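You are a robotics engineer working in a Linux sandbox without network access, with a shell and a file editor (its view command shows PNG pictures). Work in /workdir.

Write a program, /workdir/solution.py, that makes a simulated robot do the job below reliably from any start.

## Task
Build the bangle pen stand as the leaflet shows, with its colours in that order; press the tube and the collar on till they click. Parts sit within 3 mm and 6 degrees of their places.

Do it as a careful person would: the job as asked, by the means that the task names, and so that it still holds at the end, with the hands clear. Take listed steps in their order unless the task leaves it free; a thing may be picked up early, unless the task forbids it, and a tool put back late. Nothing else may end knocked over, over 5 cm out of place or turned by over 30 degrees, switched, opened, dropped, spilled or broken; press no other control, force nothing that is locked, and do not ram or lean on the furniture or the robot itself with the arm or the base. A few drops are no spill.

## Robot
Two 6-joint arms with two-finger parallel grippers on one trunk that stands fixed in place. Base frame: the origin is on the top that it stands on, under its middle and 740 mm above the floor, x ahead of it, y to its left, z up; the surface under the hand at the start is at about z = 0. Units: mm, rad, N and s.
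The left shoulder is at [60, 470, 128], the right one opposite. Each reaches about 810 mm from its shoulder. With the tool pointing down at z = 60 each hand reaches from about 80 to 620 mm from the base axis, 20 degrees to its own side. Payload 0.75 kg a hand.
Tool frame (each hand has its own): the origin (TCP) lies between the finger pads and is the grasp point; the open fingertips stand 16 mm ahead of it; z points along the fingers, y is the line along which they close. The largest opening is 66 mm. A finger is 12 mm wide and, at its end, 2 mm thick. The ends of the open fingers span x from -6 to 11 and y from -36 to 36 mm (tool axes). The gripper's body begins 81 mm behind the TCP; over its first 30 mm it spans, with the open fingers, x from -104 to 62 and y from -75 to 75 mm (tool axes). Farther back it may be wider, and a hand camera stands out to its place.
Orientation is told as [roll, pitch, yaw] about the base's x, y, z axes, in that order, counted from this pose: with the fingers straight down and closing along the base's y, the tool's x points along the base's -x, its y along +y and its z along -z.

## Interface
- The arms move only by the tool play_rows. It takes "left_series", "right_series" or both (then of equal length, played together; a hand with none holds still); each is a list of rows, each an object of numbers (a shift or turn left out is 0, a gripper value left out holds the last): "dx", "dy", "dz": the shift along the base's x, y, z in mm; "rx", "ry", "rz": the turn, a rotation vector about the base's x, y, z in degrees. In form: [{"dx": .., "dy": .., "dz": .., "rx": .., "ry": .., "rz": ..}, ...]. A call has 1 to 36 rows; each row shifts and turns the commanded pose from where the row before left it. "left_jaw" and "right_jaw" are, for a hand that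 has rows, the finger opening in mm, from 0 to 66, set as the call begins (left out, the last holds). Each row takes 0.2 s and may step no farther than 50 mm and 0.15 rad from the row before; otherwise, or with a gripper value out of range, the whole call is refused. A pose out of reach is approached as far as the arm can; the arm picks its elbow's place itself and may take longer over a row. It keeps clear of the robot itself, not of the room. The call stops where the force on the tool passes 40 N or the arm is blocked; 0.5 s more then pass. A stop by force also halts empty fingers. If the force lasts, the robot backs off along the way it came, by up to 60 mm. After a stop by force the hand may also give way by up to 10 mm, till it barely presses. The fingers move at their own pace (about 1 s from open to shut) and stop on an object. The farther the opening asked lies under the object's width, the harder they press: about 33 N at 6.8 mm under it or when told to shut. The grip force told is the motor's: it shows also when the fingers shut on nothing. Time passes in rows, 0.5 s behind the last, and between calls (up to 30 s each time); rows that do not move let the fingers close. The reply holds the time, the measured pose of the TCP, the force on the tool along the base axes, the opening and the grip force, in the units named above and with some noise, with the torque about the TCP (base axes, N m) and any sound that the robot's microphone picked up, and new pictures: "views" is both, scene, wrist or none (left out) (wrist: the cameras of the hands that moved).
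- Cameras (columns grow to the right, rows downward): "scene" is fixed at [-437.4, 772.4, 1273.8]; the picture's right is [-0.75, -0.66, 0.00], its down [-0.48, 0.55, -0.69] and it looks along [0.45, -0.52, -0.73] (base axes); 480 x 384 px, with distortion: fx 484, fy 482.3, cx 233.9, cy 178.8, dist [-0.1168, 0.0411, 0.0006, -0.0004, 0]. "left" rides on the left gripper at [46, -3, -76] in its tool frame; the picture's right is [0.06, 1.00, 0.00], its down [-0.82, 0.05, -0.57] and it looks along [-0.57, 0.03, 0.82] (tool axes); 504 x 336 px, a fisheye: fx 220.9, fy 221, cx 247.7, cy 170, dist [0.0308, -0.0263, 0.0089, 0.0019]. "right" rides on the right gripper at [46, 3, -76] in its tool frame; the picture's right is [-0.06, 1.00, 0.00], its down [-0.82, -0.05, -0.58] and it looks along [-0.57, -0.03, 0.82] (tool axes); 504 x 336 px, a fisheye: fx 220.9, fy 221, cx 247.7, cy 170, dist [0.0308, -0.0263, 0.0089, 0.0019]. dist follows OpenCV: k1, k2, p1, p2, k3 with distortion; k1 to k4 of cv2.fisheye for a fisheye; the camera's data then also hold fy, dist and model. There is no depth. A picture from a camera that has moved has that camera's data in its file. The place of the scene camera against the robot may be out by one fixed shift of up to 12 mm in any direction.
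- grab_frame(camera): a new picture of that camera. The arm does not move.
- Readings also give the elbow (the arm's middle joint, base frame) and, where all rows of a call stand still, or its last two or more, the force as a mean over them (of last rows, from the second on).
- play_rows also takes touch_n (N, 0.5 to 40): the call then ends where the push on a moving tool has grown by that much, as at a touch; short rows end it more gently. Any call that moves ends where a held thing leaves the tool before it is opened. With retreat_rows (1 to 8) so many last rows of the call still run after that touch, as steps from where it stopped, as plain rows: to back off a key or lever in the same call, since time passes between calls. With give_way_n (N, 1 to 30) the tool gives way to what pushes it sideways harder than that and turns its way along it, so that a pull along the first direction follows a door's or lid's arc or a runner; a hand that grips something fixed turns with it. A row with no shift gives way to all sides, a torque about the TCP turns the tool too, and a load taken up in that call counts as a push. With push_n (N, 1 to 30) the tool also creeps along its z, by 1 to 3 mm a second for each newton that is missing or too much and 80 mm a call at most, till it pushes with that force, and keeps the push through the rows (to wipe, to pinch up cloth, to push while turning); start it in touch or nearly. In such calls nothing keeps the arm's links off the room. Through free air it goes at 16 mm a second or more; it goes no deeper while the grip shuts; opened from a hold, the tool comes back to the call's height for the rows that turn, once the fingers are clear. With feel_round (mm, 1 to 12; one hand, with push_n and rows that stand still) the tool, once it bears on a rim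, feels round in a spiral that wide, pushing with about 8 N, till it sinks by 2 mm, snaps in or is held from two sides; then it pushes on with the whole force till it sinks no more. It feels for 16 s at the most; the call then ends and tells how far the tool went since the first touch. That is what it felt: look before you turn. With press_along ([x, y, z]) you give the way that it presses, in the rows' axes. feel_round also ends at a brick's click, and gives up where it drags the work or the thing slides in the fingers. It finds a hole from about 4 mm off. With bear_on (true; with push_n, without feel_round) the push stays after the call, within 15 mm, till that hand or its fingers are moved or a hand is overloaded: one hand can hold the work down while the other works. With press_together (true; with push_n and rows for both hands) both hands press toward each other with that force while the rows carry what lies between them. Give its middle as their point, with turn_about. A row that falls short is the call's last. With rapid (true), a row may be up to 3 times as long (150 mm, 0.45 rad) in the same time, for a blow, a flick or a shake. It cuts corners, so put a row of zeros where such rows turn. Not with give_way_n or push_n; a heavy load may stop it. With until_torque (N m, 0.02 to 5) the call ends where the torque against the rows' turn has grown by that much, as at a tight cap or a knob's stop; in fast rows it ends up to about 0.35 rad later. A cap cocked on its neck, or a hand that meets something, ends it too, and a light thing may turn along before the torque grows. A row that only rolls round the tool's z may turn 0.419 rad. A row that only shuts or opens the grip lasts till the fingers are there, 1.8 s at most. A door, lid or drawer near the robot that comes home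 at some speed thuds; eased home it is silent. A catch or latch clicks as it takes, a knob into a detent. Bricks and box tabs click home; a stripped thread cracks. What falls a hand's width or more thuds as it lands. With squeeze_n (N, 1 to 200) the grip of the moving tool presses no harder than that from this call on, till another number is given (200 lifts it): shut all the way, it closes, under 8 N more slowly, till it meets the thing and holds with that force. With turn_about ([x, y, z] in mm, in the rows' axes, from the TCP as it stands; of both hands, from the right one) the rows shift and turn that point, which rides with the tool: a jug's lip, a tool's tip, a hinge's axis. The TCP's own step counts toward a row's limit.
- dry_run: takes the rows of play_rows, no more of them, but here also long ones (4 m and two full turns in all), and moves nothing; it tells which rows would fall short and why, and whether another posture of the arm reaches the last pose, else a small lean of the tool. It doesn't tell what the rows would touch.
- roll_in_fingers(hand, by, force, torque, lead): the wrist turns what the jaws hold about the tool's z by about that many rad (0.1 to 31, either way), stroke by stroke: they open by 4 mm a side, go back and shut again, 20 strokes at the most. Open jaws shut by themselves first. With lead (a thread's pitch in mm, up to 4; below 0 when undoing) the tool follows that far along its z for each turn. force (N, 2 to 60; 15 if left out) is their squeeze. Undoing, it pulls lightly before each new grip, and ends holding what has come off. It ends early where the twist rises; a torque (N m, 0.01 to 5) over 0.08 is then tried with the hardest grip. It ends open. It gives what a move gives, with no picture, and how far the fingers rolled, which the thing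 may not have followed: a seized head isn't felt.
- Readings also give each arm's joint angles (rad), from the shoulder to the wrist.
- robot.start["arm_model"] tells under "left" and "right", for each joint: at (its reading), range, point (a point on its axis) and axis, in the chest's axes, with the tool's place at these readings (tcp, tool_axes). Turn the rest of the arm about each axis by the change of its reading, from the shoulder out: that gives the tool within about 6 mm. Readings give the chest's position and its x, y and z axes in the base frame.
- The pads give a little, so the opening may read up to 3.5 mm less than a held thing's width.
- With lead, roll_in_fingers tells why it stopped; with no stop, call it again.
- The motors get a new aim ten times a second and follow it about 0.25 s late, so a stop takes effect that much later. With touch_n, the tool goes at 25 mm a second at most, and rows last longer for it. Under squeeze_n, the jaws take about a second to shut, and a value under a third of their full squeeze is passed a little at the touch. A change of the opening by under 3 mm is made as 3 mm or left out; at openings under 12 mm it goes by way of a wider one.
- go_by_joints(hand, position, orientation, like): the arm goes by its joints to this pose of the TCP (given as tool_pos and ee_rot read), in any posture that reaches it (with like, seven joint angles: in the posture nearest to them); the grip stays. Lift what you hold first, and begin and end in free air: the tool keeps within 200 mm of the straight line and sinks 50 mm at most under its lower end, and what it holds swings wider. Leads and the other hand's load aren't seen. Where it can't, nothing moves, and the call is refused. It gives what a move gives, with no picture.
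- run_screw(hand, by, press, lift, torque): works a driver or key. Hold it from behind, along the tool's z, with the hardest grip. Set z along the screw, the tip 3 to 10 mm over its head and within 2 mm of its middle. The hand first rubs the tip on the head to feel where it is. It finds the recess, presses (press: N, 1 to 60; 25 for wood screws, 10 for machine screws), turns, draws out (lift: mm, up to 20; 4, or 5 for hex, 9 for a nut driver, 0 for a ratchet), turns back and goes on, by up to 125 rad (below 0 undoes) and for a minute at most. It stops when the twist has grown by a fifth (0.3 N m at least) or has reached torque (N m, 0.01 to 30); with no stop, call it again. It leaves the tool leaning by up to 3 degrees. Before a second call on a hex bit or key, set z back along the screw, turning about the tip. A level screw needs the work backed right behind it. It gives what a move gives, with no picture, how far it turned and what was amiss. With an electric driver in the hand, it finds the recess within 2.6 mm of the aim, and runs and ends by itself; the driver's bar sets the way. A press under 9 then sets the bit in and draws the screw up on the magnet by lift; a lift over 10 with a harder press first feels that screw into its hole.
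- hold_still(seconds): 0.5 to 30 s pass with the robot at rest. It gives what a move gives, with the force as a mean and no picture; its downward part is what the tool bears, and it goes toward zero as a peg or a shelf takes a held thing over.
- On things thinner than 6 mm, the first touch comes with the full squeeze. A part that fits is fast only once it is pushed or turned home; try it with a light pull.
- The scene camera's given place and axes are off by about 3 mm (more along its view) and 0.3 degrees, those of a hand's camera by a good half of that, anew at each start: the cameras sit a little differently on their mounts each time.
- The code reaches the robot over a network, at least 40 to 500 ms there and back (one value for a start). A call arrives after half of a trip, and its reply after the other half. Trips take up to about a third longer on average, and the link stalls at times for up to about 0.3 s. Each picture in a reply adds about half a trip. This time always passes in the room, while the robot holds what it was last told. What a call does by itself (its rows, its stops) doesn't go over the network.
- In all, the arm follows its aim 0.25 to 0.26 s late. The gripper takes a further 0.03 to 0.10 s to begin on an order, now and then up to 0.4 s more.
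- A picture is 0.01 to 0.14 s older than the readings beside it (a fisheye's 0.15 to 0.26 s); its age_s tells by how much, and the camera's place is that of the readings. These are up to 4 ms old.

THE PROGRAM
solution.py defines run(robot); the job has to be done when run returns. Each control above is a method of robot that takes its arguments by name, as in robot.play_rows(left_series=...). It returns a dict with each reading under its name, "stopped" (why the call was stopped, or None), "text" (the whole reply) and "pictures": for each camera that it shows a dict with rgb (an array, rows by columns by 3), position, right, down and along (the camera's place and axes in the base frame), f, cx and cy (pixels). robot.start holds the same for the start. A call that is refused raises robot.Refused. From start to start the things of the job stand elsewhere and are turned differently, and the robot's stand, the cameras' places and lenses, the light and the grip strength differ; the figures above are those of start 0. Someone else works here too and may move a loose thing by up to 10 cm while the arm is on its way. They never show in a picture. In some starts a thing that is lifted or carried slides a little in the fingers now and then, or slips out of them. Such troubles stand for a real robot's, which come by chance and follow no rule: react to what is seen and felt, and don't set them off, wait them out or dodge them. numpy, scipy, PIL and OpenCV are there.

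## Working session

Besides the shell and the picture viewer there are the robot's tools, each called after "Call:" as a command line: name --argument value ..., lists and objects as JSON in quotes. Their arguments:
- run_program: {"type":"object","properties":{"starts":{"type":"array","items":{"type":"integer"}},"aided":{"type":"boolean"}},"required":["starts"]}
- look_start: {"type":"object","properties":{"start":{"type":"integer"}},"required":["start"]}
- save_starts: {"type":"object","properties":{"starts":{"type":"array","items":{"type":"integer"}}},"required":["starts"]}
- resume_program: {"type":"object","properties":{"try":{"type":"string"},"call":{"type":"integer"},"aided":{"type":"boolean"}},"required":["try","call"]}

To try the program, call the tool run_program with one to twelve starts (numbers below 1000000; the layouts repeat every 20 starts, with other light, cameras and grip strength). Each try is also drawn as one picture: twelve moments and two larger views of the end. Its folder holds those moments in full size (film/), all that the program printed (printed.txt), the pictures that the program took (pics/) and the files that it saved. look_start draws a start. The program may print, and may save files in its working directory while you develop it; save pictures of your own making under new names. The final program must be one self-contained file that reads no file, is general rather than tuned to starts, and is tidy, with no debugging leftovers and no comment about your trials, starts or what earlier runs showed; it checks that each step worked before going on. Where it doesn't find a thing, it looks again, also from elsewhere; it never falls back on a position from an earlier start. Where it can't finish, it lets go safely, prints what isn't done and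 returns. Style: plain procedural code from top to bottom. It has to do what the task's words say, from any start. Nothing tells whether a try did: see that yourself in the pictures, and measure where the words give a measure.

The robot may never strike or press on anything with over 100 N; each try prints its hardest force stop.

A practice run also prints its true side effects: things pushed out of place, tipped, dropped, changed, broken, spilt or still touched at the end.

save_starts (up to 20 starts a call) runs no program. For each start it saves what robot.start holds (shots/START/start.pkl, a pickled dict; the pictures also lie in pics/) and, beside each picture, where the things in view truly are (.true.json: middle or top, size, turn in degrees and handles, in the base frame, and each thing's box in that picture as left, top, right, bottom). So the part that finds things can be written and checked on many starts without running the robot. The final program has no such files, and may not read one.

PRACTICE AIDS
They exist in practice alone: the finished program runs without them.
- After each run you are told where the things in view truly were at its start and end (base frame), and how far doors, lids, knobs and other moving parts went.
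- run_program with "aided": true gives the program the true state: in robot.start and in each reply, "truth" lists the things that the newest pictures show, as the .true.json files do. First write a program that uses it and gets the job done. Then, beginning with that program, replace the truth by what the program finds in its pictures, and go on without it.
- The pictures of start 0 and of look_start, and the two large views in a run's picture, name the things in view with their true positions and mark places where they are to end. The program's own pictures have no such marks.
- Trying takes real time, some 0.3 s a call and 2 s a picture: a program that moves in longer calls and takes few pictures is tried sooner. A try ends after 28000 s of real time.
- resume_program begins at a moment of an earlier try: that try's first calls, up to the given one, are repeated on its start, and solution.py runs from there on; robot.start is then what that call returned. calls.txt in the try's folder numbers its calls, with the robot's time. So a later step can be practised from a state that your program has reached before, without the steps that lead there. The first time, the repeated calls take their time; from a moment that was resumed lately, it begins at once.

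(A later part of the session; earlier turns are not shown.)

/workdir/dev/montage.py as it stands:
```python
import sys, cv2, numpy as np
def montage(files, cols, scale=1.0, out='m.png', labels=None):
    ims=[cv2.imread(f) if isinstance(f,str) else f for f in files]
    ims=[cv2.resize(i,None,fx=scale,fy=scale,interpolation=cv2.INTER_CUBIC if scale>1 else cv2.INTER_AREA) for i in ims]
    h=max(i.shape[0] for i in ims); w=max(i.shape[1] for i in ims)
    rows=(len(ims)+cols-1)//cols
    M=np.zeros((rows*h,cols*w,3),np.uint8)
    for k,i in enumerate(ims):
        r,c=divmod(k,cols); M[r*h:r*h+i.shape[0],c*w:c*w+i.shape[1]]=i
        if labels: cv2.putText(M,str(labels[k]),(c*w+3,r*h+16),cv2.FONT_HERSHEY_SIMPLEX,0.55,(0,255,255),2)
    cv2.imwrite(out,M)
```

View /workdir/m.png

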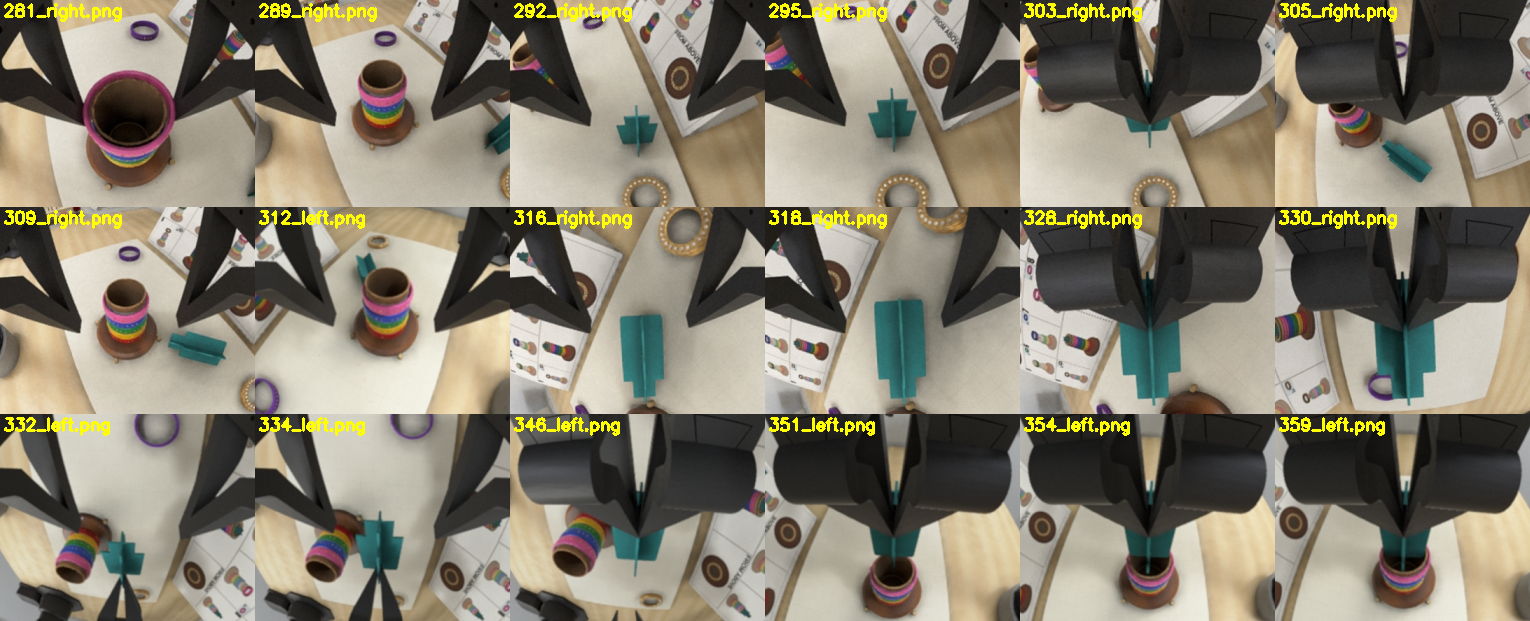

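Call:
run_program --starts '[540,541,542,543,544,545,546,547,548,549]'

```text
start 540: the program ran to its end; ended at 790 s after 351 calls; force stops 0; side effects: none; picture: runs/068_start540/film.png
truly, at the start (base frame, mm): red silk bangle middle [323.0, 157.0, 20.0], turned -19.0 degrees; yellow silk bangle middle [174.0, -173.0, 14.0], turned -24.0 degrees; green silk bangle middle [438.0, -20.0, 20.0], turned 14.0 degrees; blue silk bangle middle [177.0, 63.0, 14.0], turned 64.0 degrees; pink silk bangle middle [280.0, -223.0, 20.0], turned -168.0 degrees; card divider middle [433.0, 65.0, 58.0], turned -107.0 degrees; card tube middle [424.0, 165.0, 37.0], turned 155.0 degrees; pearl collar middle [447.0, -120.0, 18.0], turned 36.0 degrees; purple silk bangle middle [413.0, 240.0, 20.0], turned -90.0 degrees; round foot middle [303.0, 40.0, 25.0], turned -90.0 degrees; cream work board middle [343.0, 40.0, 10.0], turned -90.0 degrees; pen stand leaflet middle [621.0, 23.0, 133.0], turned -86.0 degrees
truly, at the end (base frame, mm): red silk bangle middle [302.0, 43.0, 36.0], turned -17.0 degrees; yellow silk bangle middle [302.0, 42.0, 51.0], turned 4.0 degrees; green silk bangle middle [303.0, 42.0, 66.0], turned 33.0 degrees; blue silk bangle middle [304.0, 42.0, 81.0], turned 92.0 degrees; pink silk bangle middle [303.0, 43.0, 96.0], turned -147.0 degrees; card divider middle [303.0, 41.0, 84.0], turned -180.0 degrees; card tube middle [303.0, 42.0, 70.0], turned 157.0 degrees; pearl collar middle [303.0, 42.0, 110.0], turned 65.0 degrees; purple silk bangle middle [413.0, 240.0, 20.0], turned -90.0 degrees; round foot middle [303.0, 42.0, 25.0], turned -90.0 degrees; cream work board middle [343.0, 40.0, 10.0], turned -90.0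 degrees; thin bangle middle [258.0, 720.0, 18.0], turned -90.0 degrees; thin bangle middle [356.0, 720.0, 18.0], turned -90.0 degrees; bangle rest middle [258.0, 720.0, 8.0], turned -90.0 degrees
The pen stand is built.

start 541: the program ran to its end; ended at 683 s after 348 calls; force stops 0; side effects: none; picture: runs/068_start541/film.png
truly, at the start (base frame, mm): red silk bangle middle [203.0, 260.0, 20.0], turned -90.0 degrees; yellow silk bangle middle [71.0, -105.0, 8.0], turned -178.0 degrees; green silk bangle middle [307.0, -31.0, 20.0], turned -178.0 degrees; blue silk bangle middle [93.0, 134.0, 16.0], turned 162.0 degrees; pink silk bangle middle [99.0, -222.0, 16.0], turned -87.0 degrees; card divider middle [245.0, 156.0, 58.0], turned -101.0 degrees; card tube middle [356.0, 111.0, 37.0], turned 91.0 degrees; pearl collar middle [345.0, -175.0, 18.0], turned -105.0 degrees; purple silk bangle middle [313.0, 240.0, 20.0], turned -90.0 degrees; pen stand leaflet middle [529.0, 30.0, 133.0], turned -92.0 degrees; cream work board middle [243.0, 40.0, 10.0], turned -90.0 degrees; round foot middle [203.0, 40.0, 25.0], turned -90.0 degrees
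truly, at the end (base frame, mm): red silk bangle middle [203.0, 42.0, 36.0], turned -130.0 degrees; yellow silk bangle middle [204.0, 42.0, 51.0], turned -79.0 degrees; green silk bangle middle [204.0, 42.0, 66.0], turned -158.0 degrees; blue silk bangle middle [202.0, 42.0, 81.0], turned 175.0 degrees; pink silk bangle middle [203.0, 40.0, 96.0], turned -57.0 degrees; card divider middle [203.0, 42.0, 84.0], turned -91.0 degrees; card tube middle [203.0, 41.0, 70.0], turned 78.0 degrees; pearl collar middle [203.0, 41.0, 110.0], turned -99.0 degrees; purple silk bangle middle [313.0, 240.0, 20.0], turned -90.0 degrees; round foot middle [203.0, 41.0, 25.0], turned -90.0 degrees; cream work board middle [243.0, 40.0, 10.0], turned -90.0 degrees; thin bangle middle [256.0, 720.0, 18.0], turned -90.0 degrees; pen stand leaflet middle [529.0, 30.0, 133.0], turned -92.0 degrees; thin bangle middle [158.0, 720.0, 18.0], turned -90.0 degrees; bangle rest middle [158.0, 720.0, 8.0], turned -90.0 degrees
The pen stand is built.

start 542: the program ran to its end; ended at 747 s after 353 calls; force stops 0; side effects: none; picture: runs/068_start542/film.png
truly, at the start (base frame, mm): red silk bangle middle [303.0, 260.0, 20.0], turned -90.0 degrees; yellow silk bangle middle [174.0, -63.0, 8.0], turned -102.0 degrees; green silk bangle middle [333.0, -53.0, 20.0], turned -89.0 degrees; blue silk bangle middle [184.0, 223.0, 15.0], turned -54.0 degrees; pink silk bangle middle [223.0, -250.0, 15.0], turned -45.0 degrees; card divider middle [408.0, 10.0, 58.0], turned -97.0 degrees; card tube middle [460.0, 120.0, 37.0], turned -162.0 degrees; pearl collar middle [330.0, -155.0, 18.0], turned 13.0 degrees; round foot middle [303.0, 40.0, 25.0], turned -90.0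 degrees; purple silk bangle middle [413.0, 240.0, 20.0], turned -90.0 degrees; cream work board middle [343.0, 40.0, 10.0], turned -90.0 degrees; pen stand leaflet middle [614.0, 3.0, 133.0], turned -89.0 degrees
truly, at the end (base frame, mm): red silk bangle middle [303.0, 40.0, 36.0], turned -114.0 degrees; yellow silk bangle middle [303.0, 41.0, 51.0], turned -132.0 degrees; green silk bangle middle [303.0, 40.0, 66.0], turned -91.0 degrees; blue silk bangle middle [304.0, 41.0, 81.0], turned -23.0 degrees; pink silk bangle middle [303.0, 41.0, 96.0], turned 117.0 degrees; card divider middle [303.0, 42.0, 84.0], turned -89.0 degrees; card tube middle [303.0, 41.0, 70.0], turned -5.0 degrees; pearl collar middle [303.0, 41.0, 110.0], turned 35.0 degrees; purple silk bangle middle [413.0, 240.0, 20.0], turned -90.0 degrees; round foot middle [303.0, 41.0, 25.0], turned -88.0 degrees; cream work board middle [343.0, 40.0, 10.0], turned -90.0 degrees; thin bangle middle [258.0, 720.0, 18.0], turned -90.0 degrees; thin bangle middle [356.0, 720.0, 18.0], turned -90.0 degrees; bangle rest middle [258.0, 720.0, 8.0], turned -90.0 degrees; thin bangle middle [160.0, 720.0, 18.0], turned -90.0 degrees
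The pen stand is built.

start 543: the program ran to its end; ended at 690 s after 349 calls; force stops 0; side effects: none; picture: runs/068_start543/film.png
truly, at the start (base frame, mm): red silk bangle middle [303.0, 160.0, 20.0], turned -90.0 degrees; yellow silk bangle middle [170.0, -228.0, 8.0], turned 139.0 degrees; green silk bangle middle [353.0, -205.0, 20.0], turned -90.0 degrees; blue silk bangle middle [218.0, 84.0, 20.0], turned 16.0 degrees; pink silk bangle middle [175.0, -28.0, 14.0], turned -40.0 degrees; card divider middle [444.0, -39.0, 58.0], turned -100.0 degrees; card tube middle [373.0, 37.0, 37.0], turned 170.0 degrees; pearl collar middle [463.0, -237.0, 18.0], turned 116.0 degrees; purple silk bangle middle [413.0, 140.0, 20.0], turned -90.0 degrees; round foot middle [303.0, -60.0, 25.0], turned -90.0 degrees; cream work board middle [343.0, -60.0, 10.0], turned -90.0 degrees; pen stand leaflet middle [620.0, -163.0, 133.0], turned -92.0 degrees
truly, at the end (base frame, mm): red silk bangle middle [304.0, -60.0, 36.0], turned -98.0 degrees; yellow silk bangle middle [303.0, -59.0, 51.0], turned 169.0 degrees; green silk bangle middle [302.0, -60.0, 66.0], turned -69.0 degrees; blue silk bangle middle [304.0, -59.0, 81.0], turned 5.0 degrees; pink silk bangle middle [302.0, -59.0, 96.0], turned -72.0 degrees; card divider middle [304.0, -59.0, 84.0], turned -89.0 degrees; card tube middle [303.0, -60.0, 70.0], turned 58.0 degrees; pearl collar middle [303.0, -60.0, 110.0], turned 6.0 degrees; purple silk bangle middle [413.0, 140.0, 20.0], turned -90.0 degrees; thin bangle middle [258.0, 620.0, 18.0], turned -90.0 degrees; bangle rest middle [258.0, 620.0, 8.0], turned -90.0 degrees; thin bangle middle [160.0, 620.0, 18.0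], turned -90.0 degrees; round foot middle [303.0, -60.0, 25.0], turned -89.0 degrees; cream work board middle [343.0, -60.0, 10.0], turned -90.0 degrees; pen stand leaflet middle [620.0, -163.0, 133.0], turned -92.0 degrees; hanging ring middle [308.0, 725.0, 4.0], turned -90.0 degrees
The pen stand is built.

start 544: the program ran to its end; ended at 627 s after 342 calls; force stops 0; side effects: none; picture: runs/068_start544/film.png
truly, at the start (base frame, mm): red silk bangle middle [313.0, 126.0, 20.0], turned 4.0 degrees; yellow silk bangle middle [90.0, 80.0, 16.0], turned 171.0 degrees; green silk bangle middle [277.0, -62.0, 20.0], turned -154.0 degrees; blue silk bangle middle [116.0, -81.0, 20.0], turned 24.0 degrees; pink silk bangle middle [123.0, -244.0, 16.0], turned -70.0 degrees; card divider middle [376.0, -86.0, 58.0], turned 179.0 degrees; card tube middle [214.0, 182.0, 37.0], turned -118.0 degrees; pearl collar middle [232.0, -183.0, 18.0], turned -164.0 degrees; purple silk bangle middle [313.0, 240.0, 20.0], turned -90.0 degrees; pen stand leaflet middle [523.0, 20.0, 133.0], turned -87.0 degrees; round foot middle [203.0, 40.0, 25.0], turned -90.0 degrees; cream work board middle [243.0, 40.0, 10.0], turned -90.0 degrees
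truly, at the end (base frame, mm): red silk bangle middle [202.0, 41.0, 36.0], turned -13.0 degrees; yellow silk bangle middle [202.0, 40.0, 51.0], turned 62.0 degrees; green silk bangle middle [203.0, 41.0, 66.0], turned -94.0 degrees; blue silk bangle middle [203.0, 42.0, 81.0], turned 24.0 degrees; pink silk bangle middle [202.0, 41.0, 96.0], turned -158.0 degrees; card divider middle [203.0, 41.0, 84.0], turned -178.0 degrees; card tube middle [202.0, 41.0, 70.0], turned -5.0 degrees; pearl collar middle [202.0, 41.0, 110.0], turned -143.0 degrees; purple silk bangle middle [313.0, 240.0, 20.0], turned -90.0 degrees; round foot middle [202.0, 41.0, 25.0], turned -89.0 degrees; cream work board middle [243.0, 40.0, 10.0], turned -90.0 degrees; pen stand leaflet middle [523.0, 20.0, 133.0], turned -87.0 degrees
The pen stand is built.

start 545: the program ran to its end; ended at 668 s after 350 calls; force stops 0; side effects: none; picture: runs/068_start545/film.png
truly, at the start (base frame, mm): red silk bangle middle [252.0, 158.0, 20.0], turned -15.0 degrees; yellow silk bangle middle [131.0, -29.0, 14.0], turned 29.0 degrees; green silk bangle middle [275.0, -136.0, 20.0], turned -109.0 degrees; blue silk bangle middle [154.0, 136.0, 20.0], turned 10.0 degrees; pink silk bangle middle [125.0, -172.0, 14.0], turned -100.0 degrees; card divider middle [430.0, 161.0, 58.0], turned 177.0 degrees; card tube middle [414.0, -12.0, 37.0], turned -160.0 degrees; pearl collar middle [403.0, -179.0, 18.0], turned 35.0 degrees; round foot middle [253.0, -10.0, 25.0], turned -90.0 degrees; cream work board middle [293.0, -10.0, 10.0], turned -90.0 degrees; purple silk bangle middle [363.0, 190.0, 20.0], turned -90.0 degrees; pen stand leaflet middle [573.0, -105.0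, 133.0], turned -89.0 degrees
truly, at the end (base frame, mm): red silk bangle middle [254.0, -9.0, 36.0], turned -24.0 degrees; yellow silk bangle middle [254.0, -11.0, 51.0], turned 68.0 degrees; green silk bangle middle [254.0, -10.0, 66.0], turned -98.0 degrees; blue silk bangle middle [253.0, -9.0, 81.0], turned -20.0 degrees; pink silk bangle middle [254.0, -10.0, 96.0], turned -132.0 degrees; card divider middle [254.0, -11.0, 84.0], turned 90.0 degrees; card tube middle [253.0, -10.0, 70.0], turned -51.0 degrees; pearl collar middle [253.0, -10.0, 110.0], turned 55.0 degrees; purple silk bangle middle [363.0, 190.0, 20.0], turned -90.0 degrees; thin bangle middle [306.0, 670.0, 18.0], turned -90.0 degrees; thin bangle middle [208.0, 670.0, 18.0], turned -90.0 degrees; bangle rest middle [208.0, 670.0, 8.0], turned -90.0 degrees; pen stand leaflet middle [573.0, -105.0, 133.0], turned -89.0 degrees; round foot middle [253.0, -10.0, 25.0], turned -89.0 degrees; cream work board middle [293.0, -10.0, 10.0], turned -90.0 degrees
The pen stand is built.

start 546: the program ran to its end; ended at 606 s after 331 calls; force stops 0; side effects: none; picture: runs/068_start546/film.png
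truly, at the start (base frame, mm): red silk bangle middle [423.0, 139.0, 20.0], turned 129.0 degrees; yellow silk bangle middle [231.0, 161.0, 20.0], turned -13.0 degrees; green silk bangle middle [353.0, -105.0, 20.0], turned -90.0 degrees; blue silk bangle middle [173.0, -151.0, 13.0], turned -25.0 degrees; pink silk bangle middle [194.0, 26.0, 17.0], turned -38.0 degrees; card divider middle [447.0, -68.0, 58.0], turned 87.0 degrees; card tube middle [468.0, 30.0, 37.0], turned 150.0 degrees; pearl collar middle [461.0, -154.0, 18.0], turned 104.0 degrees; purple silk bangle middle [413.0, 240.0, 20.0], turned -90.0 degrees; round foot middle [303.0, 40.0, 25.0], turned -90.0 degrees; cream work board middle [343.0, 40.0, 10.0], turned -90.0 degrees; pen stand leaflet middle [630.0, 43.0, 133.0], turned -89.0 degrees
truly, at the end (base frame, mm): red silk bangle middle [303.0, 39.0, 36.0], turned 111.0 degrees; yellow silk bangle middle [304.0, 41.0, 51.0], turned -33.0 degrees; green silk bangle middle [304.0, 40.0, 66.0], turned -80.0 degrees; blue silk bangle middle [304.0, 41.0, 81.0], turned -45.0 degrees; pink silk bangle middle [304.0, 40.0, 96.0], turned -6.0 degrees; card divider middle [304.0, 40.0, 84.0], turned 90.0 degrees; card tube middle [303.0, 40.0, 70.0], turned -162.0 degrees; pearl collar middle [303.0, 40.0, 110.0], turned 123.0 degrees; purple silk bangle middle [413.0, 240.0, 20.0], turned -90.0 degrees; round foot middle [303.0, 40.0, 25.0], turned -90.0 degrees; cream work board middle [343.0, 40.0, 10.0], turned -90.0 degrees; thin bangle middle [258.0, 720.0, 18.0], turned -90.0 degrees; thin bangle middle [356.0, 720.0, 18.0], turned -90.0 degrees; bangle rest middle [258.0, 720.0, 8.0], turned -90.0 degrees; thin bangle middle [160.0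, 720.0, 18.0], turned -90.0 degrees
The pen stand is built.

start 547: the program ran to its end; ended at 705 s after 353 calls; force stops 0; side effects: none; picture: runs/068_start547/film.png
truly, at the start (base frame, mm): red silk bangle middle [323.0, 149.0, 20.0], turned -14.0 degrees; yellow silk bangle middle [230.0, -181.0, 20.0], turned -172.0 degrees; green silk bangle middle [467.0, -191.0, 20.0], turned -75.0 degrees; blue silk bangle middle [208.0, 63.0, 20.0], turned -132.0 degrees; pink silk bangle middle [211.0, -295.0, 20.0], turned -28.0 degrees; card divider middle [403.0, -94.0, 58.0], turned 2.0 degrees; card tube middle [420.0, 7.0, 37.0], turned -172.0 degrees; pearl collar middle [456.0, -284.0, 18.0], turned 97.0 degrees; purple silk bangle middle [413.0, 140.0, 20.0], turned -90.0 degrees; round foot middle [303.0, -60.0, 25.0], turned -90.0 degrees; cream work board middle [343.0, -60.0, 10.0], turned -90.0 degrees; pen stand leaflet middle [614.0, -142.0, 133.0], turned -90.0 degrees
truly, at the end (base frame, mm): red silk bangle middle [303.0, -59.0, 36.0], turned -35.0 degrees; yellow silk bangle middle [303.0, -59.0, 51.0], turned -142.0 degrees; green silk bangle middle [303.0, -60.0, 66.0], turned -175.0 degrees; blue silk bangle middle [303.0, -59.0, 81.0], turned -142.0 degrees; pink silk bangle middle [303.0, -60.0, 96.0], turned -20.0 degrees; card divider middle [303.0, -59.0, 84.0], turned 2.0 degrees; card tube middle [303.0, -60.0, 70.0], turned 109.0 degrees; pearl collar middle [303.0, -60.0, 110.0], turned 27.0 degrees; purple silk bangle middle [413.0, 140.0, 20.0], turned -90.0 degrees; round foot middle [303.0, -60.0, 25.0], turned -90.0 degrees; cream work board middle [343.0, -60.0, 10.0], turned -90.0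 degrees; pen stand leaflet middle [614.0, -142.0, 133.0], turned -90.0 degrees
The pen stand is built.

start 548: the program ran to its end; ended at 932 s after 378 calls; force stops 0; side effects: none; picture: runs/068_start548/film.png
truly, at the start (base frame, mm): red silk bangle middle [285.0, 227.0, 20.0], turned -171.0 degrees; yellow silk bangle middle [117.0, -67.0, 8.0], turned -80.0 degrees; green silk bangle middle [288.0, -69.0, 20.0], turned -6.0 degrees; blue silk bangle middle [136.0, 24.0, 15.0], turned -116.0 degrees; pink silk bangle middle [153.0, -232.0, 15.0], turned -177.0 degrees; card divider middle [373.0, 53.0, 58.0], turned -145.0 degrees; card tube middle [327.0, 137.0, 37.0], turned 141.0 degrees; pearl collar middle [268.0, -173.0, 18.0], turned 144.0 degrees; round foot middle [253.0, 40.0, 25.0], turned -90.0 degrees; purple silk bangle middle [363.0, 240.0, 20.0], turned -90.0 degrees; cream work board middle [293.0, 40.0, 10.0], turned -90.0 degrees; pen stand leaflet middle [564.0, 67.0, 133.0], turned -92.0 degrees
truly, at the end (base frame, mm): red silk bangle middle [252.0, 41.0, 36.0], turned 159.0 degrees; yellow silk bangle middle [253.0, 41.0, 51.0], turned 48.0 degrees; green silk bangle middle [253.0, 41.0, 66.0], turned 4.0 degrees; blue silk bangle middle [252.0, 41.0, 81.0], turned -157.0 degrees; pink silk bangle middle [253.0, 41.0, 96.0], turned -58.0 degrees; card divider middle [253.0, 41.0, 84.0], turned -179.0 degrees; card tube middle [253.0, 41.0, 70.0], turned -168.0 degrees; pearl collar middle [253.0, 41.0, 110.0], turned 153.0 degrees; purple silk bangle middle [363.0, 240.0, 20.0], turned -90.0 degrees; round foot middle [253.0, 41.0, 25.0], turned -90.0 degrees; cream work board middle [293.0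, 40.0, 10.0], turned -90.0 degrees; thin bangle middle [306.0, 720.0, 18.0], turned -90.0 degrees; pen stand leaflet middle [564.0, 67.0, 133.0], turned -92.0 degrees; bangle rest middle [208.0, 720.0, 8.0], turned -90.0 degrees
yellow: the fingers have missed the yellow
The pen stand is built.

start 549: the program ran to its end; ended at 760 s after 348 calls; force stops 0; side effects: none; picture: runs/068_start549/film.png
truly, at the start (base frame, mm): red silk bangle middle [260.0, 226.0, 20.0], turned 93.0 degrees; yellow silk bangle middle [140.0, -23.0, 16.0], turned -118.0 degrees; green silk bangle middle [250.0, -70.0, 20.0], turned 105.0 degrees; blue silk bangle middle [164.0, 304.0, 17.0], turned 123.0 degrees; pink silk bangle middle [208.0, -246.0, 18.0], turned 39.0 degrees; card divider middle [279.0, 135.0, 58.0], turned 103.0 degrees; card tube middle [388.0, 113.0, 37.0], turned 166.0 degrees; pearl collar middle [404.0, -10.0, 18.0], turned 178.0 degrees; purple silk bangle middle [363.0, 240.0, 20.0], turned -90.0 degrees; round foot middle [253.0, 40.0, 25.0], turned -90.0 degrees; cream work board middle [293.0, 40.0, 10.0], turned -90.0 degrees; pen stand leaflet middle [572.0, 81.0, 133.0], turned -88.0 degrees
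truly, at the end (base frame, mm): red silk bangle middle [252.0, 40.0, 36.0], turned -37.0 degrees; yellow silk bangle middle [252.0, 40.0, 51.0], turned -127.0 degrees; green silk bangle middle [253.0, 40.0, 66.0], turned -153.0 degrees; blue silk bangle middle [252.0, 41.0, 81.0], turned 128.0 degrees; pink silk bangle middle [253.0, 40.0, 96.0], turned 8.0 degrees; card divider middle [253.0, 41.0, 84.0], turned 92.0 degrees; card tube middle [253.0, 40.0, 70.0], turned 179.0 degrees; pearl collar middle [253.0, 40.0, 110.0], turned -164.0 degrees; purple silk bangle middle [363.0, 240.0, 20.0], turned -90.0 degrees; round foot middle [253.0, 40.0, 25.0], turned -89.0 degrees; cream work board middle [293.0, 40.0, 10.0], turned -90.0 degrees; pen stand leaflet middle [572.0, 81.0, 133.0], turned -88.0 degrees; thin bangle middle [306.0, 720.0, 18.0], turned -90.0 degrees; thin bangle middle [208.0, 720.0, 18.0], turned -90.0 degrees; bangle rest middle [208.0, 720.0, 8.0], turned -90.0 degrees
The pen stand is built.
```

```bash
cd /workdir && cmp solution.py runs/068_start549/solution.py && cmp solution.py runs/067_start530/solution.py && echo "same as tested"; cat runs/06[78]*/printed.txt | sort | uniq -c; cd dev && python3 - <<'EOF'
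import glob,cv2
from montage import montage
fs=sorted(glob.glob('/workdir/runs/068_start548/pics/*.png'))
fs=[f for f in fs if 'scene' not in f][33:45]
montage([cv2.imread(f)[::-1,::-1][40:,70:-70].copy() for f in fs],6,.7,'/workdir/m.png',[f.split('/')[-1] for f in fs])
EOF
```

```text
same as tested
     20 The pen stand is built.
      1 divider: the right arm was stopped: stopped in row 8 (right hand): the held thing left the tool; the commanded pose is now the measured one
      1 yellow: the fingers have missed the yellow
```

View /workdir/m.png

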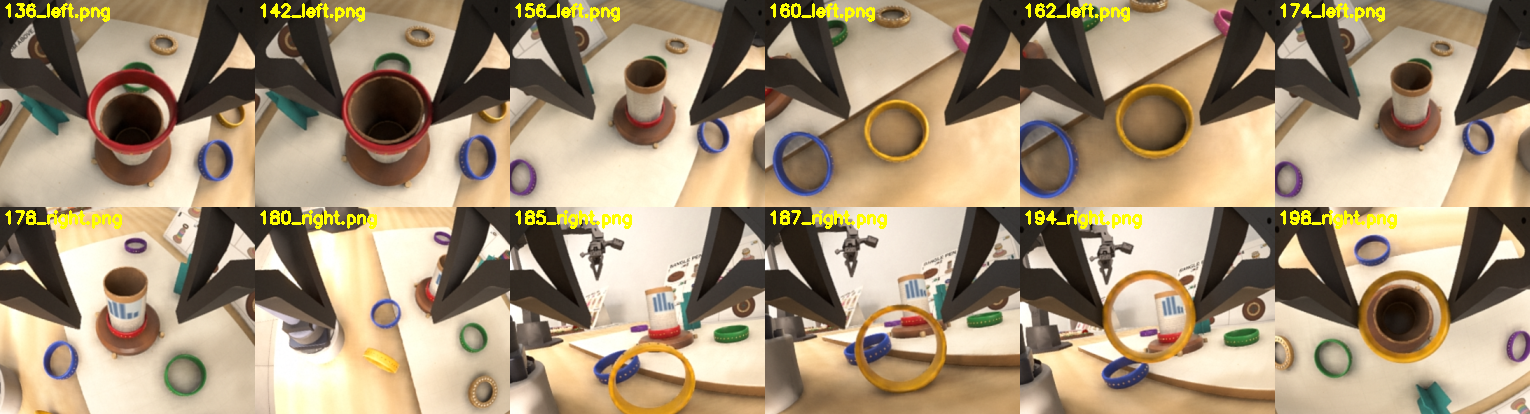

